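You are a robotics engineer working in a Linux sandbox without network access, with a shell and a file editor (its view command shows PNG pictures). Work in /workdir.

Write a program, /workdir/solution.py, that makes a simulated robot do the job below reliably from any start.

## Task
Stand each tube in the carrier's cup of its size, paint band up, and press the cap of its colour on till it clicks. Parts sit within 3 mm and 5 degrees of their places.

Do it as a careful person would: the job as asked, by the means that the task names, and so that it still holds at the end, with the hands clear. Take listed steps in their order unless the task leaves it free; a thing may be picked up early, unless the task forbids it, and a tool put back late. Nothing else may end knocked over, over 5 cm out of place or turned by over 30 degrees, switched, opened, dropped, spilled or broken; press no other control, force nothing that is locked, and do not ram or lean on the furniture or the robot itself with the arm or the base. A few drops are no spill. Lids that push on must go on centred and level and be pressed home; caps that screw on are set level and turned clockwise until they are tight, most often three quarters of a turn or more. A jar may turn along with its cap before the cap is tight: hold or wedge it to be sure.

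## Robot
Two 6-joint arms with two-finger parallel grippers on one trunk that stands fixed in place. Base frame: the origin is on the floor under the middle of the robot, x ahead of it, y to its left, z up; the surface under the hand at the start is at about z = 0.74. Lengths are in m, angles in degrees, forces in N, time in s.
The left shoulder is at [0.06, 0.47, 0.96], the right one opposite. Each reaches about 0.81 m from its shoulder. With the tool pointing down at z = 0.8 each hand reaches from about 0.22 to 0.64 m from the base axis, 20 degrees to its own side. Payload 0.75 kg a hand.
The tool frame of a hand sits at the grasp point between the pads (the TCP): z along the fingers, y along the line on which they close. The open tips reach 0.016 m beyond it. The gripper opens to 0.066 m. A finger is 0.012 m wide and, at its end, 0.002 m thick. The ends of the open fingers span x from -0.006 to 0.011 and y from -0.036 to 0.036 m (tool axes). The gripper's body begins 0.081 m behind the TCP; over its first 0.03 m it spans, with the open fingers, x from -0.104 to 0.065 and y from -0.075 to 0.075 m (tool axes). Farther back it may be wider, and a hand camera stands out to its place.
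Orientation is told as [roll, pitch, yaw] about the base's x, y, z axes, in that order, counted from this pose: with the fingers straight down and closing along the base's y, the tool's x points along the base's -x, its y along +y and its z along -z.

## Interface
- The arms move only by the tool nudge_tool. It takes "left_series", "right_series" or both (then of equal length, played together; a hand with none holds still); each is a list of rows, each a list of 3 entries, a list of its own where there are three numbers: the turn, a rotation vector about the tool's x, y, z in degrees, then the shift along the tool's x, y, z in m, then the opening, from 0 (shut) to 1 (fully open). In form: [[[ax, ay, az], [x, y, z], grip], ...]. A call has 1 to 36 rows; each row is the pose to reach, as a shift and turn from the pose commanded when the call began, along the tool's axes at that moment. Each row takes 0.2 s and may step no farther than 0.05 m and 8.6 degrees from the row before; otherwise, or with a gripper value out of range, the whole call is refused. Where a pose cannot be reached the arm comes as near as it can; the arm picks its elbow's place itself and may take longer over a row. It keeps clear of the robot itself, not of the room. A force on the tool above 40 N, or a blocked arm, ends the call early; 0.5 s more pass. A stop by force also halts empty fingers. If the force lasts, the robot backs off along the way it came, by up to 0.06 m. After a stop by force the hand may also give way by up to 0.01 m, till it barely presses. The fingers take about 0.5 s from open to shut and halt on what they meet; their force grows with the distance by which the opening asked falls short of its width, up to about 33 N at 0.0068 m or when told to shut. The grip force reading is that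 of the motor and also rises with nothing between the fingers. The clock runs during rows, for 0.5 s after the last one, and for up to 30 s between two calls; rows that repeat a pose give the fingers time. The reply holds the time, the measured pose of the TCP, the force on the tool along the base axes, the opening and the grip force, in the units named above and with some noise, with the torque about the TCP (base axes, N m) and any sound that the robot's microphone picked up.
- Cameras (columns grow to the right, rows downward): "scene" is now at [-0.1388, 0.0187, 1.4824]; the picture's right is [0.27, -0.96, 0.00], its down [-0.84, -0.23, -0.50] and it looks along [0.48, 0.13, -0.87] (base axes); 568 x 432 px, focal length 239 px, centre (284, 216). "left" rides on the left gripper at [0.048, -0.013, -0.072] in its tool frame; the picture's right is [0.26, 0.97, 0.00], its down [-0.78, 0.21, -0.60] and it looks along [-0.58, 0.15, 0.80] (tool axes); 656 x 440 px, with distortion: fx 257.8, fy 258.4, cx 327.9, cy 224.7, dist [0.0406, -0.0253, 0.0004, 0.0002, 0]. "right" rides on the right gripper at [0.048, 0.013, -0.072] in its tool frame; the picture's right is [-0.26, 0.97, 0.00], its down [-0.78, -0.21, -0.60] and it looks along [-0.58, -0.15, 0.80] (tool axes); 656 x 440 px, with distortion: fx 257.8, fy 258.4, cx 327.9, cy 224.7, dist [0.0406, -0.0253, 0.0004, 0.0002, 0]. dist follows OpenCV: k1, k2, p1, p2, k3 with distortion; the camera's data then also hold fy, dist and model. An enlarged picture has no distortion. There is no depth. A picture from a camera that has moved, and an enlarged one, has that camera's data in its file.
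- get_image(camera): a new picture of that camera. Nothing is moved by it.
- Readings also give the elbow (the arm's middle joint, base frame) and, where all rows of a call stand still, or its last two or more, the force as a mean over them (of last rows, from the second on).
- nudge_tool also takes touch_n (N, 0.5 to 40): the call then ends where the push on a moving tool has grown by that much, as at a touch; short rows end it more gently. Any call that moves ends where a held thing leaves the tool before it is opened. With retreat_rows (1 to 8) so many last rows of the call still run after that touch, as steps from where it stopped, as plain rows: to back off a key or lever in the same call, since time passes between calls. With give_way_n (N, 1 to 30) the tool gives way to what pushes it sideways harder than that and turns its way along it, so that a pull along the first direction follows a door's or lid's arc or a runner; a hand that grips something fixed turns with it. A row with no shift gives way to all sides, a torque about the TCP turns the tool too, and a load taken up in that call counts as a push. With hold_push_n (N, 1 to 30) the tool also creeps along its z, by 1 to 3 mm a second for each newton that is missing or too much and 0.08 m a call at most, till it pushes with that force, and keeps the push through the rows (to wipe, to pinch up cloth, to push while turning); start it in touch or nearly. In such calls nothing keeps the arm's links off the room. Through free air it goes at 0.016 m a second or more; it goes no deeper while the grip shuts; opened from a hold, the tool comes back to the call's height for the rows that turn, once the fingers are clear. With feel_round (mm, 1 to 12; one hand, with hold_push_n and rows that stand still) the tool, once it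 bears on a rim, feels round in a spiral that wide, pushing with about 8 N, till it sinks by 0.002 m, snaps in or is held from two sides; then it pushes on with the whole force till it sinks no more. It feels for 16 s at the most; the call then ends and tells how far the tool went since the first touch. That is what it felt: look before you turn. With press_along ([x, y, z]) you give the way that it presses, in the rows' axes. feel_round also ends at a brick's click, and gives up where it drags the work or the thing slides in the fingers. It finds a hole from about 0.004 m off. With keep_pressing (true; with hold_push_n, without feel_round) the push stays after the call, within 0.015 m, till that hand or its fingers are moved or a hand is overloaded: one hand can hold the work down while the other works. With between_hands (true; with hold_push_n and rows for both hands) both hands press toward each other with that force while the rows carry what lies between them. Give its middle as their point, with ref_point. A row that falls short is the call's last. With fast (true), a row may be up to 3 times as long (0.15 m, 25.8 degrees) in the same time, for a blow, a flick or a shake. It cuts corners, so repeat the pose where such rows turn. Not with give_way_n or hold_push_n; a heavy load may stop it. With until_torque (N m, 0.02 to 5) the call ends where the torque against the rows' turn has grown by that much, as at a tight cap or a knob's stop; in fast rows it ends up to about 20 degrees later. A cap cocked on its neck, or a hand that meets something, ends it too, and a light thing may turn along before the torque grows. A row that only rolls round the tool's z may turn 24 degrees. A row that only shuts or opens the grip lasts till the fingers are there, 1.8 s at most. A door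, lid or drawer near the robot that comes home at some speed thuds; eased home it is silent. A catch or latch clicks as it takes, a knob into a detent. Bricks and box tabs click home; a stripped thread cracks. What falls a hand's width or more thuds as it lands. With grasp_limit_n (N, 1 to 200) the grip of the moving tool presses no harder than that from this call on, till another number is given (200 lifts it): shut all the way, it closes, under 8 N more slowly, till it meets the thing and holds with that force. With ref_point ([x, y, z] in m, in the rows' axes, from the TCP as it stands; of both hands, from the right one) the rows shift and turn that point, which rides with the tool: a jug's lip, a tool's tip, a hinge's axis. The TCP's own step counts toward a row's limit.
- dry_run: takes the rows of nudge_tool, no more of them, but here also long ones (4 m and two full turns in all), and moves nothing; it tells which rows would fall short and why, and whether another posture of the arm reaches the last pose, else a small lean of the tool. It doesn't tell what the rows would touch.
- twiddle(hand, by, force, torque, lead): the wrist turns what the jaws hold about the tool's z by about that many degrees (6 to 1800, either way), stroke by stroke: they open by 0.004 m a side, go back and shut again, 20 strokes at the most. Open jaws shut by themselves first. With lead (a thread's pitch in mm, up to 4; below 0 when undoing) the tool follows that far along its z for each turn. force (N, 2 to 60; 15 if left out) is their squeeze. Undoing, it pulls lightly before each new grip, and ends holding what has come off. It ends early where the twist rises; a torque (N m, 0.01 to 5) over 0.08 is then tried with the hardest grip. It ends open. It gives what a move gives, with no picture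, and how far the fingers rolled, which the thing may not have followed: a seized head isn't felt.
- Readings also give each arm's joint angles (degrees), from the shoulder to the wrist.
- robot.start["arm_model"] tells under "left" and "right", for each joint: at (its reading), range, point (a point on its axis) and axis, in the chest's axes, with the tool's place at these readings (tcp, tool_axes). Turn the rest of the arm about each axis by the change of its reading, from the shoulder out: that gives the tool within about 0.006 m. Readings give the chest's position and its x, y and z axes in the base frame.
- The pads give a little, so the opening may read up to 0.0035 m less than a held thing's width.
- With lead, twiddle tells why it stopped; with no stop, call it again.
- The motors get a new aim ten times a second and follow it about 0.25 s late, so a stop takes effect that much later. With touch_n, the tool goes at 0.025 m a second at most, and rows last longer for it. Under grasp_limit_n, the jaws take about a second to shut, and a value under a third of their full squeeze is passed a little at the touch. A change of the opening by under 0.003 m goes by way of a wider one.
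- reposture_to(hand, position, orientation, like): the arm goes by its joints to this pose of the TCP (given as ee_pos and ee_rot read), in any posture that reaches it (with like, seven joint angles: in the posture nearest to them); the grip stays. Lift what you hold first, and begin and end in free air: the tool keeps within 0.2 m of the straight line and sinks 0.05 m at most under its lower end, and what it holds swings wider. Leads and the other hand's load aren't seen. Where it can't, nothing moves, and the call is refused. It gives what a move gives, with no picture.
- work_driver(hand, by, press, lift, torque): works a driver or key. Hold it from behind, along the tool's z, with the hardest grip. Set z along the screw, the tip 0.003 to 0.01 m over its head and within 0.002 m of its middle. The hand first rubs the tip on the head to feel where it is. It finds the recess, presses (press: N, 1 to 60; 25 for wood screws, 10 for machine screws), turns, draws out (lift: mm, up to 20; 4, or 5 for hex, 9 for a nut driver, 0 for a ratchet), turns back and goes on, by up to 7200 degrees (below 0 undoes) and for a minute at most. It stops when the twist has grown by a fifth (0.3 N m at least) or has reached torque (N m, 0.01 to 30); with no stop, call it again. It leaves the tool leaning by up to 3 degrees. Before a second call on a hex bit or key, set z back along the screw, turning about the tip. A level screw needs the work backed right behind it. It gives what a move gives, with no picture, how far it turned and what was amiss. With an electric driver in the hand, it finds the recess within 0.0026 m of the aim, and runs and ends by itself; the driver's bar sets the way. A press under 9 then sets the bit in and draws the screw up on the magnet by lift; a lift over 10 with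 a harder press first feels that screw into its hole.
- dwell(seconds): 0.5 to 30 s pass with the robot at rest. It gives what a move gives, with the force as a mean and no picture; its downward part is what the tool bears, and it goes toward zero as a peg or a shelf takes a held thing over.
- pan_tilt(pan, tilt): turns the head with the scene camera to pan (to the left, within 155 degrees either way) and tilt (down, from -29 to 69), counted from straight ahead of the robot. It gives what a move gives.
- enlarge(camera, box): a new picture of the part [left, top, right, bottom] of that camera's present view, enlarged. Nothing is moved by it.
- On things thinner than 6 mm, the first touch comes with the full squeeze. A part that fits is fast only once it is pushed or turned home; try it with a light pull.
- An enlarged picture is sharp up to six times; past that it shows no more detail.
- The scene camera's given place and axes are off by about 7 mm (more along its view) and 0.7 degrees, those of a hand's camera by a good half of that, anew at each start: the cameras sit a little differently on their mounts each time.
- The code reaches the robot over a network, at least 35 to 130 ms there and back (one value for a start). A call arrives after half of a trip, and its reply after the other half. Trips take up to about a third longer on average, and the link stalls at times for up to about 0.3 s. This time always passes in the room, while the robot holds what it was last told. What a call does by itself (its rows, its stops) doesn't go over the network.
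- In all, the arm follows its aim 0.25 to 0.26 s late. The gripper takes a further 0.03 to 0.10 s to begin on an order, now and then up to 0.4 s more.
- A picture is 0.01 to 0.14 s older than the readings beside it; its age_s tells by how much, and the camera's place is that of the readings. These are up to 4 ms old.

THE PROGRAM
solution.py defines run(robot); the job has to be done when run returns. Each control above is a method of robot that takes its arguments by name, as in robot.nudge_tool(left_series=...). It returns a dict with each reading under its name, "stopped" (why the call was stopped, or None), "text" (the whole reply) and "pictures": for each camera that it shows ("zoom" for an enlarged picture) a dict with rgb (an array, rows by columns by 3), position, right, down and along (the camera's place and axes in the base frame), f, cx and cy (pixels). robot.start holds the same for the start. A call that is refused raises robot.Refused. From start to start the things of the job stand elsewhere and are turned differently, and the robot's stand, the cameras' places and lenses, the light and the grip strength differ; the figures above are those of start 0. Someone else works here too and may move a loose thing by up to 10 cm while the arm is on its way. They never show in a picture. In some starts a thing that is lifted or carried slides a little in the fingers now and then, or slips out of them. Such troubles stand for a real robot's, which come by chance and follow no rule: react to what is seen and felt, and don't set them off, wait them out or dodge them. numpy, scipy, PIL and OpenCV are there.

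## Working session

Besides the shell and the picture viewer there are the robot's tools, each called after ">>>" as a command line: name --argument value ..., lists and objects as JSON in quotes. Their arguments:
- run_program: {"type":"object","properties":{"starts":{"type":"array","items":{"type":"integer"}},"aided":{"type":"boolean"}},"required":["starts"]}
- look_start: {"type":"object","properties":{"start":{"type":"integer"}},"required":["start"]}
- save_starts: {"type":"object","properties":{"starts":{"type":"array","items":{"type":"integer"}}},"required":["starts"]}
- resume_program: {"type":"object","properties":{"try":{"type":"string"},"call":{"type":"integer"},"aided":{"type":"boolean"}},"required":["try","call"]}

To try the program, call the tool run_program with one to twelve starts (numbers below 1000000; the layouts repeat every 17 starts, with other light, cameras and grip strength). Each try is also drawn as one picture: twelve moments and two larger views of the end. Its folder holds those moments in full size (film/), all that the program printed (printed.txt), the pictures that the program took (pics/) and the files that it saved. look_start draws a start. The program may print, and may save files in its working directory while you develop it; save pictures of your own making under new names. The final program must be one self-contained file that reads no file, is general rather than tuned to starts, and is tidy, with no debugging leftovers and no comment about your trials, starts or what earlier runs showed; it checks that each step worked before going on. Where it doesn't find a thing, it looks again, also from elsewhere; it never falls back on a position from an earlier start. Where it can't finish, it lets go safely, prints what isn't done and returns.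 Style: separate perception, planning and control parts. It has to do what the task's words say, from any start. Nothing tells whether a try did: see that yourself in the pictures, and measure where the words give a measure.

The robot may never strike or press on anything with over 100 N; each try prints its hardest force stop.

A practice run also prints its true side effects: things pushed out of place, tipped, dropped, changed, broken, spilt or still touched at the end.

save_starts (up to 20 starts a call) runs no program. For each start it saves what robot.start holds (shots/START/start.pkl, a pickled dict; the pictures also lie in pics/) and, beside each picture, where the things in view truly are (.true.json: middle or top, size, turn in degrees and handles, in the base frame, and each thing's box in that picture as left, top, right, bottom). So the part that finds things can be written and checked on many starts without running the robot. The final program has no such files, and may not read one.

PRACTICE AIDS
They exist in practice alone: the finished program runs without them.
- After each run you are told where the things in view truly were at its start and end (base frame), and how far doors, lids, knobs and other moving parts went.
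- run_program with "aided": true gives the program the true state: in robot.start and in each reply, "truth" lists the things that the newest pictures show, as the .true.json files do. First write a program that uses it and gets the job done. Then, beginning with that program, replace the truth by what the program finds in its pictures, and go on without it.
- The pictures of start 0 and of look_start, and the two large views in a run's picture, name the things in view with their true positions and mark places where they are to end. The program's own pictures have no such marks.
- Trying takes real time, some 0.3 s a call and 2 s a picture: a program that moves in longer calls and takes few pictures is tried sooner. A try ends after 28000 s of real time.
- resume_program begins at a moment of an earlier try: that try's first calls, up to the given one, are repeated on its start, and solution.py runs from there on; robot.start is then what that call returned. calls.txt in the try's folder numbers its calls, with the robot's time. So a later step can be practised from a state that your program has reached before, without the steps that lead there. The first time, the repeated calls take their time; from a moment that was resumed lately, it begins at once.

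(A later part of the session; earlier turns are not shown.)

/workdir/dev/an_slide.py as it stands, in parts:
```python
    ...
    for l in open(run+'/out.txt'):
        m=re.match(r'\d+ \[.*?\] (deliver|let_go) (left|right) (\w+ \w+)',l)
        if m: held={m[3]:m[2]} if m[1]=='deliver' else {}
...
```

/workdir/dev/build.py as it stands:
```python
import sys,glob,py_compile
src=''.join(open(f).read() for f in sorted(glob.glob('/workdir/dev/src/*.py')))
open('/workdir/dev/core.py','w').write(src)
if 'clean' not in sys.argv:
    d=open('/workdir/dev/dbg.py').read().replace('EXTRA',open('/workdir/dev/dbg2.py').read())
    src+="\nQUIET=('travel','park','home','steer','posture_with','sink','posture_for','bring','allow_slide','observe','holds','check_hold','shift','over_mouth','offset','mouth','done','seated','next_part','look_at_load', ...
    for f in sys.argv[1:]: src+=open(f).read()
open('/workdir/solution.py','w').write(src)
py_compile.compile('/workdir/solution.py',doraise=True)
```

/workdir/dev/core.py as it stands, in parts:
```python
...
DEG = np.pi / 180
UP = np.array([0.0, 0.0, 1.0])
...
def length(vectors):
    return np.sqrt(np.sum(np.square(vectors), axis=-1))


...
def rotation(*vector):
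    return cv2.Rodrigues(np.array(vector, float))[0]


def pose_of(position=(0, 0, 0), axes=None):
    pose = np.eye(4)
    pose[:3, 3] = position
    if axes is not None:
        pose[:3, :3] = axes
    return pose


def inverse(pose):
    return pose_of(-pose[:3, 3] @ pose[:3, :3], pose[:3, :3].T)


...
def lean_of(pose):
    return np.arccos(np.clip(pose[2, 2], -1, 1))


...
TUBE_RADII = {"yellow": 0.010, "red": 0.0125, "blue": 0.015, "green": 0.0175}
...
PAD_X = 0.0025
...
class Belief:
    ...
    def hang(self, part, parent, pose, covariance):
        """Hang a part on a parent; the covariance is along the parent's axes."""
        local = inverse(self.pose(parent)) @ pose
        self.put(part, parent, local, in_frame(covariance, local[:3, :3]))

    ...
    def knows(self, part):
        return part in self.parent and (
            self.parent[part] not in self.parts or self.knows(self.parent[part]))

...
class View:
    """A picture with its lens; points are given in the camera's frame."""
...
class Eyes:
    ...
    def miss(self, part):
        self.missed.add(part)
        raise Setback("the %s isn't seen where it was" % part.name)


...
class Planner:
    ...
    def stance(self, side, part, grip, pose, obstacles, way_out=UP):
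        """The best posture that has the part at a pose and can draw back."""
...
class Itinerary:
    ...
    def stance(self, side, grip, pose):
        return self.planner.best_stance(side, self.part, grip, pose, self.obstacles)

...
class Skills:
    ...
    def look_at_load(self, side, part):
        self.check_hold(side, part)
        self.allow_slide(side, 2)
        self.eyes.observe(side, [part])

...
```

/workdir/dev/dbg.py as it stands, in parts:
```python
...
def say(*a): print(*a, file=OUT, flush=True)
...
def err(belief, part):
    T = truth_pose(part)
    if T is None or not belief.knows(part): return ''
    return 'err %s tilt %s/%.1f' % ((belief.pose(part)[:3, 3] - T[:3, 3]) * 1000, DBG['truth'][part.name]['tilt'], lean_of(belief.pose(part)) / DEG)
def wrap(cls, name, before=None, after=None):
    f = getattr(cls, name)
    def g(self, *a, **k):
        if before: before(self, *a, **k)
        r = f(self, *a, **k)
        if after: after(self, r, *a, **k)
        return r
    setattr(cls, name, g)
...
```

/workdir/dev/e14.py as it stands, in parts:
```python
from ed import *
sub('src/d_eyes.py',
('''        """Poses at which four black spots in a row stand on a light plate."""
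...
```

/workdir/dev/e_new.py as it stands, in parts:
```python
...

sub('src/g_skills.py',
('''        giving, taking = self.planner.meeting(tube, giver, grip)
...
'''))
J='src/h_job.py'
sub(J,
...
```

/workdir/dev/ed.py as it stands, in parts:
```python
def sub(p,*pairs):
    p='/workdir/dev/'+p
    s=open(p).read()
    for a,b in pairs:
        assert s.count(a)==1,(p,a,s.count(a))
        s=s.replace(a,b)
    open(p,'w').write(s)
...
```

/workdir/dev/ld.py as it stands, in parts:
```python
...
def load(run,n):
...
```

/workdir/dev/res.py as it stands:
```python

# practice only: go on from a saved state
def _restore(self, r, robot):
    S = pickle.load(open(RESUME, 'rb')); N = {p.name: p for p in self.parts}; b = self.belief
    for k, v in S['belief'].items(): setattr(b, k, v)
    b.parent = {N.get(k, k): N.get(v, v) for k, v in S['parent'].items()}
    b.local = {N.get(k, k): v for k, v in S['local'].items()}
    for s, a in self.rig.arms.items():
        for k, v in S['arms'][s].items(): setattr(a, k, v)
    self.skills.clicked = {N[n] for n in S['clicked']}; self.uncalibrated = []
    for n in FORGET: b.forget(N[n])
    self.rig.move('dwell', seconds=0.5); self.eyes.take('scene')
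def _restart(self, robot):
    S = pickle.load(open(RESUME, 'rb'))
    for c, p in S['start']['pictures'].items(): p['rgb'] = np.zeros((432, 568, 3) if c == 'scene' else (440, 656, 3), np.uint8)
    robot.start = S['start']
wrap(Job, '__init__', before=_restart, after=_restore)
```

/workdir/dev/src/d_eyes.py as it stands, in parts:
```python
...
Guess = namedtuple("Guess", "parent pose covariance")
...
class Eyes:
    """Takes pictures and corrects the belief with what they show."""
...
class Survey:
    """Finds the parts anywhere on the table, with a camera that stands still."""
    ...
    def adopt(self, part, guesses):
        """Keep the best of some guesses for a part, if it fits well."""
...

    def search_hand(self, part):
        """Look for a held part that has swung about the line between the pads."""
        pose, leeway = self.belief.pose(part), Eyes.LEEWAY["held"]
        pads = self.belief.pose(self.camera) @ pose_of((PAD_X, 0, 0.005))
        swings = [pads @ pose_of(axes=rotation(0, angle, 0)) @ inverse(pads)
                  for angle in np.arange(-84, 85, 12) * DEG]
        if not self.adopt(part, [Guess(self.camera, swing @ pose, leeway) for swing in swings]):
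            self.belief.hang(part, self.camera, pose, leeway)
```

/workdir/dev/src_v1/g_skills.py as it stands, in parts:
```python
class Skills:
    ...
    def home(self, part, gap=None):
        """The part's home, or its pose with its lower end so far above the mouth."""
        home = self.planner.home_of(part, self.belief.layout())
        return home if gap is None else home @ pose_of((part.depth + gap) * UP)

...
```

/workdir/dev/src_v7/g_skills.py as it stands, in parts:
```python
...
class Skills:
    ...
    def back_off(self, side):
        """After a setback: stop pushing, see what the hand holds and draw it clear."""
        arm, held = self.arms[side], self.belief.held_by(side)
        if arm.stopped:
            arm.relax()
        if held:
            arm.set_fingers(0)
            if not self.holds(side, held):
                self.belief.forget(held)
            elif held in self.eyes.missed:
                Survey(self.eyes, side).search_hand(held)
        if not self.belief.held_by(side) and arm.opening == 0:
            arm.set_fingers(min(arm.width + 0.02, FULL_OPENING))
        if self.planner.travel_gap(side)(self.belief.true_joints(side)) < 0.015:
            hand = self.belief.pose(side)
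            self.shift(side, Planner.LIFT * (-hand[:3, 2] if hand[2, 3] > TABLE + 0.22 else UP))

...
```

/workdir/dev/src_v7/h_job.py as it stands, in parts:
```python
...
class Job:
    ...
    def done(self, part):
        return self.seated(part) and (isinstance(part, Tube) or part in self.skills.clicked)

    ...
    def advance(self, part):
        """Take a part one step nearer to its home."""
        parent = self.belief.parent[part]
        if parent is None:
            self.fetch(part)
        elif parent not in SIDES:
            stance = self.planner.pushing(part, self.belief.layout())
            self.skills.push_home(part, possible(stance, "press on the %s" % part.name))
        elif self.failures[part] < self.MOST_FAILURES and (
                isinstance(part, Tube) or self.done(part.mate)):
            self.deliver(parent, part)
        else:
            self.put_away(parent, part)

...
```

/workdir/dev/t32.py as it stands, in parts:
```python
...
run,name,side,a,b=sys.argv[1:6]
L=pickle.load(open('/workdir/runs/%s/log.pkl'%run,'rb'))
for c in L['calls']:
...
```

```bash
cd /workdir/dev; cat src/b_belief.py src/f_control.py
```

```text
# --------------------------------------------------------------------------
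# Perception: the estimate
# --------------------------------------------------------------------------

def spreads(x, y, z, about_x, about_y, about_z):
    """A covariance of a pose from its spreads in millimetres and degrees."""
    return np.diag(np.r_[np.array([x, y, z]) / 1000,
                         np.array([about_x, about_y, about_z]) * DEG] ** 2)


def in_frame(covariance, axes):
    """A covariance along the parent's axes, told along a child's axes."""
    change = adjoint(pose_of(axes=axes.T))
    return change @ covariance @ change.T


# A fitted pose, with weighted equations for the twist that is still left; how much
# of the outline is in view, how much of that lies on edges, and how many spreads
# the pose is from the expected one.
Sighting = namedtuple("Sighting", "pose weights residual seen share surprise")


class Belief:
    """A Kalman filter over the parts, the cameras' mounts and the arms.

    Parts and cameras hang in a tree, on the table (None), on a hand or on
    another part.  A joint differs from its reading by a fixed offset, by a
    flex under gravity and by a slack that changes as the arm moves.
    """

    OFFSET = np.array([0.8, 0.6, 0.6, 2.3, 1.6, 2.6]) * DEG
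    FLEX = np.array([0.0, 0.1, 0.15, 0.5, 0.5, 0.0]) * DEG
    SLACK = np.array([0.06, 0.08, 0.08, 0.2, 0.2, 0.2]) * DEG
    SLACK_TRAVEL = 40 * DEG
    FIT_ERROR = spreads(0.1, 0.1, 0.1, 0.1, 0.1, 0.1)
    SCALE_ERROR = 0.004

    def __init__(self, chains, parts):
        self.chains = chains
        self.joints = {side: np.zeros(6) for side in SIDES}
        self.openings = {side: FULL_OPENING for side in SIDES}
        self.errors = {side: np.zeros((3, 6)) for side in SIDES}
        self.parent, self.local, self.block, self.mounts = {}, {}, {}, {}
        self.parts, self.fixtures = parts, []
        cameras = [("camera", name) for name in SIDES + ("scene",)]
        size = 0
        for node in list(SIDES) + cameras + parts:
            self.block[node] = slice(size, size + (18 if node in SIDES else 6))
            size = self.block[node].stop
        self.covariance = np.zeros((size, size))
        for side in SIDES:
            self.restart(side, np.diag(np.r_[self.OFFSET, self.FLEX, self.SLACK] ** 2))
            self.put(("camera", side), side, np.eye(4), spreads(3.5, 3.5, 8, 0.4, 0.4, 0.4))
        self.put(("camera", "scene"), None, np.eye(4), spreads(6, 6, 14, 0.7, 0.7, 0.7))
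        self.first_covariance = self.covariance.copy()

    def restart(self, node, covariance):
        block = self.block[node]
        self.covariance[block, :] = self.covariance[:, block] = 0
        self.covariance[block, block] = covariance

    def put(self, node, parent, local, covariance):
        self.parent[node], self.local[node] = parent, local
        self.restart(node, covariance)

    def hang(self, part, parent, pose, covariance):
        """Hang a part on a parent; the covariance is along the parent's axes."""
        local = inverse(self.pose(parent)) @ pose
        self.put(part, parent, local, in_frame(covariance, local[:3, :3]))

    def doubt(self, part, covariance):
        """Widen a part's covariance, along its parent's axes."""
        block = self.block[part]
        self.covariance[block, block] += in_frame(covariance, self.local[part][:3, :3])

    def loosen(self):
        """After a surprise, trust a little less what has been learnt of arms and cameras."""
        self.covariance += 0.05 * self.first_covariance

    def forget(self, part):
        self.parent.pop(part, None)

    def knows(self, part):
        return part in self.parent and (
            self.parent[part] not in self.parts or self.knows(self.parent[part]))

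    def held_by(self, side):
        return next((part for part in self.parts if self.parent.get(part) == side), None)

    def take_reading(self, side, q, opening):
        keep = np.exp(-length(q - self.joints[side]) / self.SLACK_TRAVEL)
        slack = slice(self.block[side].stop - 6, self.block[side].stop)
        self.errors[side][2] *= keep
        self.covariance[slack, :] *= keep
        self.covariance[:, slack] *= keep
        self.covariance[slack, slack] += np.diag((1 - keep ** 2) * self.SLACK ** 2)
        self.joints[side], self.openings[side] = q, opening

    def take_mount(self, camera, told):
        """Follow the place that a camera's latest picture tells for it."""
        node = ("camera", camera)
        if camera in SIDES:
            told = inverse(self.chains[camera].pose(self.joints[camera])) @ told
        before = self.mounts.get(camera, np.eye(4))
        self.local[node] = told @ inverse(before) @ self.local[node]
        self.mounts[camera] = told

    def torques(self, side, q):
        held = self.held_by(side)
        return self.chains[side].torques(q, held.mass if held else 0)

    def joint_error(self, side, q):
        offset, flex, slack = self.errors[side]
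        return offset + flex * self.torques(side, q) + slack

    def true_joints(self, side):
        return self.joints[side] + self.joint_error(side, self.joints[side])

    def pose(self, node):
        if node is None:
            return np.eye(4)
        if node in SIDES:
            return self.chains[node].pose(self.true_joints(node))
        return self.pose(self.parent[node]) @ self.local[node]

    def jacobian(self, node):
        """How the state moves a node, as a twist about the base's origin."""
        if node is None or node in SIDES:
            jacobian = np.zeros((6, len(self.covariance)))
            if node:
                joints = self.chains[node].jacobian(self.true_joints(node))
                flex = joints * self.torques(node, self.joints[node])
                jacobian[:, self.block[node]] = np.hstack([joints, flex, joints])
            return jacobian
        jacobian = self.jacobian(self.parent[node])
        jacobian[:, self.block[node]] = adjoint(self.pose(node))
        return jacobian

    def relative(self, part, viewer):
        """A part's pose in a viewer's frame, and its Jacobian in its own."""
        pose = self.pose(part)
        jacobian = adjoint(inverse(pose)) @ (self.jacobian(part) - self.jacobian(viewer))
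        return inverse(self.pose(viewer)) @ pose, jacobian

    def expect(self, part, viewer):
        pose, jacobian = self.relative(part, viewer)
        return pose, jacobian @ self.covariance @ jacobian.T

    def fuse(self, part, viewer, sighting):
        weights, total = sighting.weights, np.zeros(len(self.covariance))
        depth = weights[:, :3] @ inverse(sighting.pose)[:3, 3] * self.SCALE_ERROR
        noise = np.eye(6) + weights @ self.FIT_ERROR @ weights.T + np.outer(depth, depth)
        for _ in range(3):
            pose, jacobian = self.relative(part, viewer)
            rows = weights @ jacobian
            miss = sighting.residual - weights @ to_twist(inverse(sighting.pose) @ pose)
            spread = rows @ self.covariance
            gain = np.linalg.solve(spread @ rows.T + noise, spread).T
            step = gain @ (miss + rows @ total) - total
            total += step
            for side in SIDES:
                self.errors[side] += step[self.block[side]].reshape(3, 6)
            for node in self.parent:
                self.local[node] = self.local[node] @ from_twist(step[self.block[node]])
        covariance = self.covariance - gain @ spread
        self.covariance = (covariance + covariance.T) / 2

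    def layout(self):
        """The pose of every part whose place is known."""
        return {part: self.pose(part) for part in self.parts if self.knows(part)}

    def arm_balls(self, side):
        return np.vstack(self.chains[side].balls(self.true_joints(side), self.openings[side]))


def solids(layout, extra=()):
    rows = [row for part, pose in layout.items() for row in part.cylinders(pose)]
    return Cylinders(rows + list(extra))


# --------------------------------------------------------------------------
# Control
# --------------------------------------------------------------------------

class Rig:
    """The link to the robot; it passes readings on to the arms and counts clicks."""

    def __init__(self, robot, belief):
        self.robot, self.at_rest, self.clicks = robot, True, 0
        self.arms = {side: Arm(self, belief, side) for side in SIDES}
        self.read(robot.start)

    def read(self, reply):
        for arm in self.arms.values():
            arm.read(reply)

    def call(self, name, **arguments):
        try:
            reply = getattr(self.robot, name)(**arguments)
        except self.robot.Refused as refusal:
            raise Setback("%s was refused: %s" % (name, refusal)) from refusal
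        self.clicks += any(word in str(reply.get("heard")) for word in ("snap", "click"))
        return reply

    def move(self, name, **arguments):
        reply = self.call(name, **arguments)
        self.at_rest = False
        self.read(reply)
        return reply

    def come_to_rest(self):
        if not self.at_rest:
            self.move("dwell", seconds=0.8)
            self.at_rest = True

    def picture(self, camera, box=None):
        if box is None:
            return self.call("get_image", camera=camera)["pictures"][camera]
        return self.call("enlarge", camera=camera, box=box)["pictures"]["zoom"]


class Arm:
    """Drives one arm.  A joint sags under gravity and sticks within a band
    of its aim, so the aim is set that far ahead; what is left over is learnt
    from step to step, for each way that the joint turns.
    """

    SAG = np.array([0, 0.166, 0.16, 0.48, 0.48, 0]) * DEG
    STICK = np.array([0.28, 0.10, 0.22, 0.12, 0.12, 0.2]) * DEG
    STICK_PER_TORQUE = np.array([0, 0.083, 0.035, 0, 0, 0]) * DEG
    NEGLIGIBLE = np.array([0.06, 0.08, 0.1, 0.2, 0.15, 0.3]) * DEG
    RUN_UP = np.array([0.8, 1.0, 1.2, 1.2, 1.2, 1.2]) * DEG
    LONGEST_STRIDE = 24 * DEG

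    def __init__(self, rig, belief, side):
        self.rig, self.belief, self.side = rig, belief, side
        self.chain = belief.chains[side]
        self.q, self.aim, self.width = None, None, FULL_OPENING
        self.trims, self.opening, self.stopped = np.zeros((2, 6)), 1.0, False

    def read(self, reply):
        """The joint angles, refined by the finer reading of the tool's pose."""
        q = np.delete(reply[self.side + "_joint angles"], 2) * DEG
        tool = self.chain.pose(q)
        weights = np.array([10, 10, 10, 1, 1, 1.0])
        rows = weights[:, None] * (adjoint(inverse(tool)) @ self.chain.jacobian(q))
        miss = weights * to_twist(inverse(tool) @ read_pose(reply, self.side))
        self.q = q + np.linalg.solve(rows.T @ rows + np.eye(6), rows.T @ miss)
        self.width = reply[self.side + "_gripper_width"]
        self.belief.take_reading(self.side, self.q, self.width)

    def send(self, aim):
        """Aim the joints; close to the other hand, only the tool can be aimed."""
        aim = np.clip(aim, self.chain.low + 0.2 * DEG, self.chain.high - 0.2 * DEG)
        tool = self.chain.pose(aim)
        angles = Rotation.from_matrix(tool[:3, :3] @ FINGERS_DOWN).as_euler("xyz", degrees=True)
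        try:
            reply = self.rig.move("reposture_to", hand=self.side, position=tool[:3, 3].tolist(),
                                  orientation=angles.tolist(),
                                  like=np.insert(aim / DEG, 2, 0.0).tolist())
        except Setback:
            start = self.resting_aim() if self.aim is None else self.aim
            count = min(int(np.max(np.abs(aim - start)) / (1.5 * DEG)) + 2, 36)
            back = inverse(self.chain.pose(start))
            reply = self.nudge([to_twist(back @ self.chain.pose(q))
                                for q in np.linspace(start, aim, count + 1)[1:]])
        self.aim = aim
        self.check(reply)

    def nudge(self, twists, **options):
        series = [[(twist[3:] / DEG).tolist(), twist[:3].tolist(), self.opening]
                  for twist in twists]
        return self.rig.move("nudge_tool", **{self.side + "_series": series}, **options)

    def check(self, reply):
        self.stopped = bool(reply["stopped"])
        if self.stopped:
            self.aim = None
            raise Setback("the %s arm was stopped: %s" % (self.side, reply["stopped"]))

    def play(self, q):
        """The middle and the half width of the band in which the joints stick."""
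        torques = self.belief.torques(self.side, q)
        return -self.SAG * torques, self.STICK + self.STICK_PER_TORQUE * np.abs(torques)

    def step(self, posture, settle=False):
        """One move toward a true posture; joints that are there are left in their band."""
        goal = posture - self.belief.joint_error(self.side, posture)
        change = goal - self.q
        way = (change > 0).astype(int), np.arange(6)
        sag, band = self.play(goal)
        urge = np.minimum(np.abs(change) / self.NEGLIGIBLE, 1)
        self.send(goal + sag + urge * band * np.sign(change)
                  + urge * self.trims[way] + (1 - urge) * self.trims.mean(axis=0))
        if settle:
            self.rig.come_to_rest()
        if length(change) > 15 * DEG:
            self.trims *= 0.5
        else:
            telling = settle | (np.abs(change) > self.RUN_UP / 2)
            self.trims[way] += 0.6 * telling * (goal - self.q)
            self.trims = np.clip(self.trims, -0.8 * DEG, 0.8 * DEG)

    def run_up(self, start, posture):
        """Come to a posture with all joints well under way, so that they stick alike each time."""
        change = posture - start
        self.step(posture - np.copysign(np.maximum(np.abs(change), self.RUN_UP), change))
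        self.step(posture, settle=True)

    def go_on(self, change):
        """Go on the way of the run-up, with the aim just as far ahead."""
        self.send(self.aim + change)

    def travel(self, path):
        start = self.belief.true_joints(self.side)
        for goal in path:
            count = int(np.max(np.abs(goal - start)) / self.LONGEST_STRIDE) + 1
            for posture in np.linspace(start, goal, count + 1)[1:]:
                self.step(posture)
            start = goal

    def resting_aim(self):
        return self.q + self.play(self.q)[0]

    def relax(self):
        """Stop pushing: aim at where the arm is."""
        self.send(self.resting_aim())

    def set_fingers(self, width):
        self.opening = float(np.clip(width / FULL_OPENING, 0, 1))
        self.check(self.nudge(np.zeros((3, 6))))

    def press_down(self, force):
        down = -UP @ self.belief.pose(self.side)[:3, :3]
        self.nudge(np.zeros((8, 6)), hold_push_n=force, press_along=down.tolist())
        self.aim = None
```

```bash
cd /workdir/dev; export OMP_NUM_THREADS=1 OPENBLAS_NUM_THREADS=1; cp -r src src_v8; cat > e1.py <<'EOF'
from ed import sub
sub('src/d_eyes.py',('''    def search_hand(self, part):
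        """Look for a held part that has swung about the line between the pads."""
        pose, leeway = self.belief.pose(part), Eyes.LEEWAY["held"]
        pads = self.belief.pose(self.camera) @ pose_of((PAD_X, 0, 0.005))
        swings = [pads @ pose_of(axes=rotation(0, angle, 0)) @ inverse(pads)
                  for angle in np.arange(-84, 85, 12) * DEG]
        if not self.adopt(part, [Guess(self.camera, swing @ pose, leeway) for swing in swings]):
            self.belief.hang(part, self.camera, pose, leeway)
''','''    def search_hand(self, side, part):
        """Look for a held part that has slid between the pads or swung about their line."""
        pose, leeway = self.belief.pose(part), Eyes.LEEWAY["held"]
        pads = self.belief.pose(side) @ pose_of((PAD_X, 0, 0.005))
        swings = [pads @ pose_of(axes=rotation(0, angle, 0)) @ inverse(pads)
                  for angle in np.arange(-84, 85, 12) * DEG]
        height = (inverse(pose) @ pads)[2, 3]
        slides = [pose_of(way * UP) for way in np.arange(-8, 9) * 0.016
                  if way == 0 or abs(height - way) < part.half]
        found = self.adopt(part, [Guess(side, swing @ pose @ slide, leeway)
                                  for swing in swings for slide in slides])
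        if not found:
            self.belief.hang(part, side, pose, leeway)
        return found
'''))
sub('src/g_skills.py',("Survey(self.eyes, side).search_hand(held)","Survey(self.eyes, side).search_hand(side, held)"))
EOF
python3 e1.py; python3 build.py
cat > t50.py <<'EOF'
"""offline check of search_hand"""
import sys,json,time
from ld import *
run='041_start127'
log=pickle.load(open('/workdir/runs/%s/log.pkl'%run,'rb'))
pics=[c['n'] for c in log['calls'] if c['name'] in('get_image','enlarge')]
fs=sorted(glob.glob('/workdir/runs/%s/pics/*.png'%run),key=lambda f:int(f.split('/')[-1].split('_')[0]))
fs=[f for f in fs if not f.split('/')[-1].startswith('000_')]
print(len(pics),len(fs))
def view(n,cam):
    f=fs[pics.index(n)]; return View(cam,dict(json.load(open(f[:-3]+'json')),rgb=cv2.imread(f)[:,:,::-1].copy()))
for st,n,cam in ((518,518,'left'),(548,546,'left'),(548,548,'scene'),(548,547,'right'),(583,581,'left'),(583,583,'scene'),(615,613,'left')):
    b,pl,S=load(run,st); tube=pl.tubes['blue']
    e=Eyes.__new__(Eyes); e.belief=b; e.missed={tube}; e.either_way=set(); v=view(n,cam); e.take=lambda *a: v
    s=Survey(e,cam); s.view_of=lambda *a: v
    res=[]; tg=s.try_guess
    def tg2(p,g): r=tg(p,g); res.append(r); return r
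    s.try_guess=tg2
    t=time.time(); r=s.search_hand('left',tube)
    T=S['truth']['blue tube']
    print(n,cam,r,'%.1fs'%(time.time()-t),len(res),(b.pose(tube)[:3,3]-T['centre'])*1000,T['tilt'],lean_of(b.pose(tube))/DEG)
    cam_pose=b.pose(v.node)
    wrong=[x[0] for x in res if x[3] is not None and length((cam_pose@x[3].pose)[:3,3]-T['centre'])>0.012]
    print('   best',max(x[0] for x in res),'best wrong',max(wrong))
EOF
python3 t50.py
```

```text
293 293
518 left True 13.5s 120 [-3.07  1.27  0.6 ] 1 0.9045572081282103
   best 0.7889908256880734 best wrong 0.664179104477612
546 left True 13.6s 120 [-3.41  0.46  0.16] 34 33.87676735258238
   best 0.8428571428571429 best wrong 0.8142857142857143
548 scene False 5.1s 120 [-5.42 20.87 32.78] 34 0.41992071955482363
   best 0.5 best wrong 0.4015151515151515
547 right True 2.4s 120 [-3.39 -1.56 -0.07] 34 33.23436110938534
   best 1.0 best wrong 0.07643312101910828
581 left True 13.6s 120 [-2.4   1.64  0.84] 34 33.92735508412746
   best 0.8623188405797102 best wrong 0.8142857142857143
583 scene True 5.7s 120 [-1.3  -0.77 -1.92] 34 33.88641097767951
   best 0.9893617021276596 best wrong 0.8352941176470589
613 left True 13.5s 120 [-5.72  0.86  0.99] 39 38.494741710442064
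   best 0.8896551724137931 best wrong 0.7205882352941176
```

```bash
cd /workdir/dev; export OMP_NUM_THREADS=1 OPENBLAS_NUM_THREADS=1; cat > e2.py <<'EOF'
from ed import sub
sub('src/g_skills.py',('''            elif held in self.eyes.missed:
                Survey(self.eyes, side).search_hand(side, held)
''','''            for camera in (side, "scene"):
                if self.belief.knows(held) and held in self.eyes.missed:
                    Survey(self.eyes, camera).search_hand(side, held)
'''))
sub('src/d_eyes.py',('''        found = self.adopt(part, [Guess(side, swing @ pose @ slide, leeway)
                                  for swing in swings for slide in slides])
        if not found:
            self.belief.hang(part, side, pose, leeway)
        return found
''','''        if not self.adopt(part, [Guess(side, swing @ pose @ slide, leeway)
                                 for swing in swings for slide in slides]):
            self.belief.hang(part, side, pose, leeway)
'''))
sub('src/h_job.py',('''        """Take a part one step nearer to its home."""
''','''        """Take a part one step nearer to its home; a load that isn't seen is put down."""
'''),('''        elif self.failures[part] < self.MOST_FAILURES and (
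                isinstance(part, Tube) or self.done(part.mate)):
''','''        elif self.failures[part] < self.MOST_FAILURES and part not in self.eyes.missed and (
                isinstance(part, Tube) or self.done(part.mate)):
'''))
EOF
python3 e2.py; grep -n "QUIET" build.py dbg.py | head; grep -l "search_hand\|isn't seen where" ../runs/*/out.txt | wc -l; grep -h "note" ../runs/0[34]*/out.txt | sed 's/.*note //' | sed -E 's/(yellow|red|blue|green)/C/g; s/(left|right)/S/g' | cut -c1-110 | sort | uniq -c | sort -rn | head -20
```

```text
build.py:6:    src+="\nQUIET=('travel','park','home','steer','posture_with','sink','posture_for','bring','allow_slide','observe','holds','check_hold','shift','over_mouth','offset','mouth','done','seated','next_part','look_at_load','approach','outlooks')\n"+d
dbg.py:102:  for _name in [n for n, f in vars(_cls).items() if callable(f) and not isinstance(f, staticmethod) and not n.startswith('_') and n not in QUIET]:
24
     31 C tube there is no way to take the C tube to its place
     24 C tube practice drop
     11 C tube there is no free way for the S arm
      9 C cap there is no way to take the C cap to its place
      8 C cap the C cap isn't seen where it was
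      7 C tube the S arm was stopped: stopped (S hand): the held thing S the tool; the commanded pose is now the measu
      7 C tube the C tube isn't seen where it was
      4     self.note(part, setback)
      2   File "solution.py", line 2447, in _note
      1 C tube the carrier isn't seen where it was
      1 98 [95s cpu 15] note_rack
      1 96 [146s cpu 25] note_rack
      1 92 [110s cpu 17] note_rack
      1 115 [672s cpu 62] note_rack
      1 111 [148s cpu 23] note_rack
      1 111 [115s cpu 17] note_rack
      1 111 [114s cpu 16] note_rack
      1 111 [107s cpu 19] note_rack
      1 110 [145s cpu 21] note_rack
      1 110 [126s cpu 20] note_rack
```

```bash
cd /workdir/dev; export OMP_NUM_THREADS=1 OPENBLAS_NUM_THREADS=1; grep -n -A22 "def back_off" src/g_skills.py; cat > r1.py <<'EOF'
RESUME='/workdir/runs/041_start127/st/0518.pkl'; FORGET=[]
def _missed(self, r, robot): self.eyes.missed.add(self.tubes[2])
wrap(Job, '__init__', after=_missed)
EOF
python3 -c "
from core import *
print(TUBE_RADII)"; python3 build.py res.py r1.py
```

```text
163:    def back_off(self, side):
164-        """After a setback: stop pushing, see what the hand holds and draw it clear."""
165-        arm, held = self.arms[side], self.belief.held_by(side)
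166-        if arm.stopped:
167-            arm.relax()
168-        if held:
169-            arm.set_fingers(0)
170-            if not self.holds(side, held):
171-                self.belief.forget(held)
172-            for camera in (side, "scene"):
173-                if self.belief.knows(held) and held in self.eyes.missed:
174-                    Survey(self.eyes, camera).search_hand(side, held)
175-        if not self.belief.held_by(side) and arm.opening == 0:
176-            arm.set_fingers(min(arm.width + 0.02, FULL_OPENING))
177-        if self.planner.travel_gap(side)(self.belief.true_joints(side)) < 0.015:
178-            hand = self.belief.pose(side)
179-            self.shift(side, Planner.LIFT * (-hand[:3, 2] if hand[2, 3] > TABLE + 0.22 else UP))
180-
181-    # Fitting a tube into its cup or a cap onto its tube
182-
183-    def over_mouth(self, part, gap):
184-        """The part's pose with its lower end so far above its mate's mouth."""
185-        return part.home(self.belief.layout()) @ pose_of((part.depth + gap) * UP)
{'yellow': 0.01, 'red': 0.0125, 'blue': 0.015, 'green': 0.0175}
```

>>> resume_program --try "041_start127" --call 518 --aided true

```text
start 127: the program ran to its end; ended at 774 s after 351 calls; force stops 0; side effects: none; picture: runs/042_start127/film.png
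truly, at the start (base frame, m): tube carrier middle [0.566, 0.005, 0.763], turned 157.0 degrees; yellow banded tube middle [0.39, 0.342, 0.766], turned -90.0 degrees; red banded tube middle [0.39, 0.214, 0.77], turned -90.0 degrees; blue banded tube middle [0.39, 0.406, 0.773], turned -90.0 degrees; green banded tube middle [0.39, 0.278, 0.777], turned -90.0 degrees; end cap middle [0.494, -0.139, 0.75], turned -143.0 degrees; end cap middle [0.271, -0.12, 0.75], turned -142.0 degrees; end cap middle [0.371, -0.087, 0.75], turned 62.0 degrees; end cap middle [0.313, 0.025, 0.75], turned 60.0 degrees
truly, at the end (base frame, m): tube carrier middle [0.566, 0.005, 0.763], turned 157.0 degrees; yellow banded tube middle [0.66, -0.043, 0.813], turned -43.0 degrees; red banded tube middle [0.6, -0.017, 0.813], turned -156.0 degrees; blue banded tube middle [0.536, 0.011, 0.813], turned -7.0 degrees; green banded tube middle [0.467, 0.041, 0.813], turned -135.0 degrees; end cap middle [0.66, -0.043, 0.872], turned 138.0 degrees; end cap middle [0.6, -0.017, 0.871], turned 115.0 degrees; end cap middle [0.536, 0.011, 0.871], turned 79.0 degrees; end cap middle [0.467, 0.041, 0.871], turned -14.0 degrees
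Setback: the left arm was stopped: stopped (left hand): the held thing left the tool; the commanded pose is now the measured one
All tubes stand and all caps clicked.
```

```bash
cd /workdir/dev; head -70 ../runs/042_start127/out.txt | cut -c1-200
```

```text
   ## MOVED 1 yellow tube [0.39, 0.342, 0.766] -> [0.66, -0.042, 0.813] -43.0 0
   ## MOVED 1 red tube [0.39, 0.214, 0.77] -> [0.6, -0.017, 0.813] -156.0 0
   ## MOVED 1 yellow cap [0.494, -0.139, 0.75] -> [0.66, -0.043, 0.872] 138.0 0
   ## MOVED 1 red cap [0.271, -0.12, 0.75] -> [0.6, -0.017, 0.871] 115.0 0
3 [2s cpu 1] work
3 [2s cpu 1] take_stock
3 [2s cpu 1] back_off left
5 [3s cpu 1] back_off right
5 [3s cpu 1] survey
     14 scene carrier found n 424 share 0.82 sur 0.6 innov [-0.72  0.06  0.74] err [-3.09  0.48  0.58] tilt 0/0.2
     15 scene yellow tube found n 74 share 0.91 sur 0.7 innov [ 0.86  0.02 -1.11] err [-3.5  -0.51  0.24] tilt 0/0.3
     16 scene red tube found n 102 share 0.90 sur 0.3 innov [ 0.01 -0.01 -0.06] err [-3.21  0.55  0.03] tilt 0/0.1
   search blue tube True [279.62 546.24 751.99] err [ 0.62  6.24 -3.01] tilt 90/90.3
     19 scene blue tube found n 196 share 0.94 sur 0.6 innov [ 0.81  1.09 -1.5 ] err [ 1.01  6.85 -3.73] tilt 90/90.2
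     21 scene green tube found n 284 share 0.88 sur 0.7 innov [-0.24  0.2   0.39] err [-2.82  2.28 -0.1 ] tilt 90/89.8
     15 scene yellow cap found n 58 share 0.95 sur 1.8 innov [-0.31 -0.07  0.75] err [-3.27  0.32 -0.68] tilt 0/0.3
     15 scene red cap found n 66 share 0.85 sur 0.6 innov [ 0.01 -0.03 -0.12] err [-3.2   0.65 -0.09] tilt 0/0.2
     22 scene blue cap found n 73 share 0.97 sur 0.4 innov [-0.01  0.06 -0.09] err [-4.7   1.39  0.06] tilt 0/0.1
     23 scene green cap found n 82 share 0.90 sur 0.3 innov [-0.   -0.03  0.01] err [-3.7   2.   -0.01] tilt 0/0.0
23 [15s cpu 4] advance blue tube
23 [15s cpu 4] fetch blue tube
23 [15s cpu 4] pick blue tube 
23 [15s cpu 4] grasp blue tube  
     28 left blue tube found n 192 share 0.97 sur 2.2 innov [-2.98 -5.32  3.97] err [-0.35  4.24 -1.29] tilt 90/90.3
      step 29 miss [-0.35  0.76  0.14] turn [0.07 0.19 0.31] F [0.8, 0.2, 1.8]
     31 left blue tube found n 188 share 0.96 sur 1.1 innov [-0.24 -0.32 -0.15] err [-0.61  3.84 -0.84] tilt 90/90.3
      step 32 miss [0.3  0.09 0.62] turn [-0.2   0.03  0.14] F [0.1, 0.4, 1.4]
     34 left blue tube found n 178 share 0.93 sur 1.3 innov [ 0.11 -0.4   0.08] err [-0.8   3.42 -0.42] tilt 90/90.3
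      step 35 miss [-0.1   0.52  0.34] turn [ 0.   -0.07  0.06] F [-0.1, 0.5, 1.4]
     40 left blue tube found n 120 share 0.95 sur 1.1 innov [-0.94  0.71  0.01] err [-0.16  4.17  0.5 ] tilt 90/90.1
40 [26s cpu 5] advance blue tube
40 [26s cpu 5] deliver left blue tube
40 [26s cpu 5] stand blue tube 
40 [26s cpu 5] mate blue tube 
40 [26s cpu 5] take_places blue tube 
   ## heard 43 thud
   ## STOP 44 reposture_to stopped (left hand): the held thing left the tool; the commanded pose is now the measured one
44 [30s cpu 5] note blue tube the left arm was stopped: stopped (left hand): the held thing left the tool; the commanded pose is now the measured one
44 [30s cpu 5] take_stock
44 [30s cpu 5] back_off left
47 [32s cpu 5] back_off right
47 [32s cpu 5] survey
     55 scene carrier found n 424 share 0.83 sur 0.6 innov [-0.74  0.04  0.77] err [-2.95  0.16  0.59] tilt 0/0.2
     56 scene yellow tube found n 75 share 0.92 sur 0.5 innov [ 0.67 -0.   -0.85] err [-3.45 -0.81  0.23] tilt 0/0.3
     57 scene red tube found n 102 share 0.91 sur 0.3 innov [ 0.03 -0.02 -0.08] err [-3.13  0.23  0.03] tilt 0/0.1
   search blue tube True [549.17 206.38 750.49] err [ 3.17  2.38 -4.51] tilt 90/90.2
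     61 scene blue tube found n 260 share 0.91 sur 0.7 innov [ 1.93  0.59 -2.1 ] err [ 4.17  2.71 -5.6 ] tilt 90/90.3
     62 scene green tube found n 284 share 0.88 sur 0.7 innov [-0.21  0.18  0.33] err [-2.62  1.99 -0.17] tilt 90/89.8
     56 scene yellow cap found n 58 share 0.95 sur 1.4 innov [-0.23 -0.05  0.49] err [-3.14 -0.01 -0.55] tilt 0/0.3
     56 scene red cap found n 66 share 0.83 sur 0.5 innov [-0.   -0.02 -0.08] err [-3.08  0.34 -0.08] tilt 0/0.2
     63 scene blue cap found n 73 share 0.99 sur 0.3 innov [ 0.01  0.06 -0.09] err [-4.59  1.11  0.06] tilt 0/0.1
     64 scene green cap found n 82 share 0.93 sur 0.2 innov [ 0.   -0.02  0.01] err [-3.57  1.7  -0.02] tilt 0/0.0
64 [45s cpu 9] advance blue tube
64 [45s cpu 9] fetch blue tube
64 [45s cpu 9] pick blue tube 
64 [45s cpu 9] grasp blue tube  
     73 left blue tube found n 210 share 0.80 sur 2.2 innov [-4.7   0.37  6.76] err [ 1.06  1.58 -2.38] tilt 90/90.1
      step 74 miss [ 0.03 -0.36  1.26] turn [-0.06 -0.09 -0.2 ] F [0.7, -0.4, 2.2]
     76 left blue tube found n 188 share 0.79 sur 0.7 innov [-0.19 -0.23 -0.18] err [ 0.93  1.53 -2.24] tilt 90/90.1
      step 77 miss [-0.41 -0.11 -0.41] turn [-0.12  0.05 -0.18] F [0.0, 0.2, 2.1]
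     79 left blue tube found n 178 share 0.80 sur 1.2 innov [-0.45  0.21  0.08] err [ 0.61  1.44 -1.89] tilt 90/90.1
      step 80 miss [-1.52  1.15 -1.38] turn [0.25 0.53 0.1 ] F [-2.9, 2.0, 1.5]
     85 left blue tube found n 120 share 0.83 sur 0.6 innov [-0.45 -0.4  -0.31] err [ 0.73  1.24 -1.9 ] tilt 90/90.3
85 [59s cpu 10] advance blue tube
85 [59s cpu 10] deliver left blue tube
85 [59s cpu 10] stand blue tube 
85 [59s cpu 10] mate blue tube 
85 [59s cpu 10] take_places blue tube 
     101 left blue tube found n 122 share 0.96 sur 0.9 innov [ 0.05 -0.5  -0.01] err [-0.52  0.97 -0.14] tilt 1/0.4
     102 right carrier found n 321 share 0.92 sur 0.6 innov [1.46 0.8  0.74] err [-2.92  0.1   0.6 ] tilt 0/0.2
```

```bash
cd /workdir/dev; export OMP_NUM_THREADS=1 OPENBLAS_NUM_THREADS=1; cat > fake.py <<'EOF'

# practice only: spoil the belief of how a part sits in the hand; let some searches fail
FAKE = dict(seen=[], blind=0)
def _fresh(self, r, robot): FAKE.update(seen=[], blind=0)
wrap(Job, '__init__', after=_fresh)
def _spoil(self, r, part, stance):
    if part.name in FAKE['seen']: return
    FAKE['seen'].append(part.name); k = len(FAKE['seen']); b = self.belief; side = stance.side
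    pads = pose_of((PAD_X, 0, 0.005))
    if k in (1, 5):
        swing = pads @ pose_of(axes=rotation(0, (25 if k == 1 else -20) * DEG, 0)) @ inverse(pads)
        b.local[part] = swing @ b.local[part] @ pose_of((0.035 if k == 1 else -0.03) * UP)
        say('   ## SPOILT', part.name); self.look_at_load(side, part)
    if k in (2, 3):
        FAKE['blind'] = 2; say('   ## BLIND', part.name); self.eyes.miss(part)
wrap(Skills, 'pick', after=_spoil)
_search_hand = Survey.search_hand
def _maybe(self, side, part):
    if FAKE['blind']: FAKE['blind'] -= 1
    else: _search_hand(self, side, part)
    say('   search_hand', self.camera, part.name, part not in self.eyes.missed, err(self.belief, part))
Survey.search_hand = _maybe
EOF
python3 build.py fake.py
```

```text
(no output)
```

>>> run_program --starts '[170,171,172]' --aided true

```text
start 170: the program ran to its end; ended at 872 s after 915 calls; force stops 0; side effects: none; picture: runs/043_start170/film.png
truly, at the start (base frame, m): tube carrier middle [0.391, 0.06, 0.763], turned -93.0 degrees; yellow banded tube middle [0.34, 0.392, 0.766], turned -90.0 degrees; red banded tube middle [0.34, 0.264, 0.77], turned -90.0 degrees; blue banded tube middle [0.34, 0.456, 0.773], turned -90.0 degrees; green banded tube middle [0.34, 0.328, 0.777], turned -90.0 degrees; end cap middle [0.335, -0.129, 0.75], turned 92.0 degrees; end cap middle [0.383, -0.328, 0.75], turned 136.0 degrees; end cap middle [0.283, -0.054, 0.75], turned -11.0 degrees; end cap middle [0.533, -0.067, 0.75], turned 142.0 degrees
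truly, at the end (base frame, m): tube carrier middle [0.391, 0.06, 0.763], turned -93.0 degrees; yellow banded tube middle [0.403, 0.165, 0.813], turned 37.0 degrees; red banded tube middle [0.399, 0.1, 0.813], turned -136.0 degrees; blue banded tube middle [0.395, 0.03, 0.813], turned -20.0 degrees; green banded tube middle [0.392, -0.045, 0.813], turned -144.0 degrees; end cap middle [0.403, 0.165, 0.871], turned -13.0 degrees; end cap middle [0.399, 0.1, 0.871], turned 43.0 degrees; end cap middle [0.395, 0.03, 0.871], turned -24.0 degrees; end cap middle [0.392, -0.045, 0.871], turned 6.0 degrees
Setback: the green tube isn't seen where it was
Setback: the blue tube isn't seen where it was
Setback: the left arm was stopped: stopped (left hand): the held thing left the tool; the commanded pose is now the measured one
Setback: the green cap isn't seen where it was
Setback: the green cap isn't seen where it was
Setback: the red tube isn't seen where it was
All tubes stand and all caps clicked.

start 171: the program ran to its end; ended at 1069 s after 1036 calls; force stops 0; side effects: ship cap green on the floor; picture: runs/043_start171/film.png
truly, at the start (base frame, m): tube carrier middle [0.524, 0.045, 0.763], turned 9.0 degrees; yellow banded tube middle [0.49, 0.392, 0.766], turned -90.0 degrees; red banded tube middle [0.49, 0.264, 0.77], turned -90.0 degrees; blue banded tube middle [0.49, 0.456, 0.773], turned -90.0 degrees; green banded tube middle [0.49, 0.328, 0.777], turned -90.0 degrees; end cap middle [0.513, -0.096, 0.75], turned -36.0 degrees; end cap middle [0.433, -0.069, 0.75], turned -14.0 degrees; end cap middle [0.423, -0.214, 0.75], turned 63.0 degrees; end cap middle [0.39, -0.149, 0.75], turned -85.0 degrees
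truly, at the end (base frame, m): tube carrier middle [0.525, 0.046, 0.763], turned 9.0 degrees; yellow banded tube middle [0.42, 0.035, 0.813], turned 44.0 degrees; red banded tube middle [0.484, 0.045, 0.813], turned -131.0 degrees; blue banded tube middle [0.554, 0.056, 0.813], turned -133.0 degrees; green banded tube middle [0.628, 0.067, 0.813], turned -142.0 degrees; end cap middle [0.42, 0.035, 0.871], turned 3.0 degrees; end cap middle [0.484, 0.045, 0.871], turned 59.0 degrees; end cap middle [0.554, 0.056, 0.871], turned 72.0 degrees
Setback: the green tube isn't seen where it was
Setback: the green cap isn't seen where it was
Setback: the green cap isn't seen where it was
Setback: the blue tube isn't seen where it was
Setback: the red tube isn't seen where it was
Not done: green cap

start 172: the program ran to its end; ended at 821 s after 865 calls; force stops 0; side effects: none; picture: runs/043_start172/film.png
truly, at the start (base frame, m): tube carrier middle [0.548, 0.013, 0.763], turned -176.0 degrees; yellow banded tube middle [0.34, 0.342, 0.766], turned -90.0 degrees; red banded tube middle [0.34, 0.214, 0.77], turned -90.0 degrees; blue banded tube middle [0.34, 0.406, 0.773], turned -90.0 degrees; green banded tube middle [0.34, 0.278, 0.777], turned -90.0 degrees; end cap middle [0.345, -0.178, 0.75], turned 99.0 degrees; end cap middle [0.342, -0.117, 0.75], turned -44.0 degrees; end cap middle [0.291, -0.419, 0.75], turned 140.0 degrees; end cap middle [0.363, -0.292, 0.75], turned 124.0 degrees
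truly, at the end (base frame, m): tube carrier middle [0.548, 0.014, 0.763], turned -176.0 degrees; yellow banded tube middle [0.653, 0.015, 0.813], turned 51.0 degrees; red banded tube middle [0.588, 0.011, 0.813], turned -167.0 degrees; blue banded tube middle [0.518, 0.005, 0.813], turned -140.0 degrees; green banded tube middle [0.443, -0.001, 0.813], turned -136.0 degrees; end cap middle [0.653, 0.015, 0.871], turned -116.0 degrees; end cap middle [0.588, 0.011, 0.871], turned -79.0 degrees; end cap middle [0.518, 0.005, 0.871], turned 55.0 degrees; end cap middle [0.443, -0.001, 0.871], turned -1.0 degrees
Setback: the yellow tube isn't seen where it was
Setback: the yellow cap isn't seen where it was
Setback: the yellow cap isn't seen where it was
Setback: the blue tube isn't seen where it was
Setback: the green tube isn't seen where it was
All tubes stand and all caps clicked.
```

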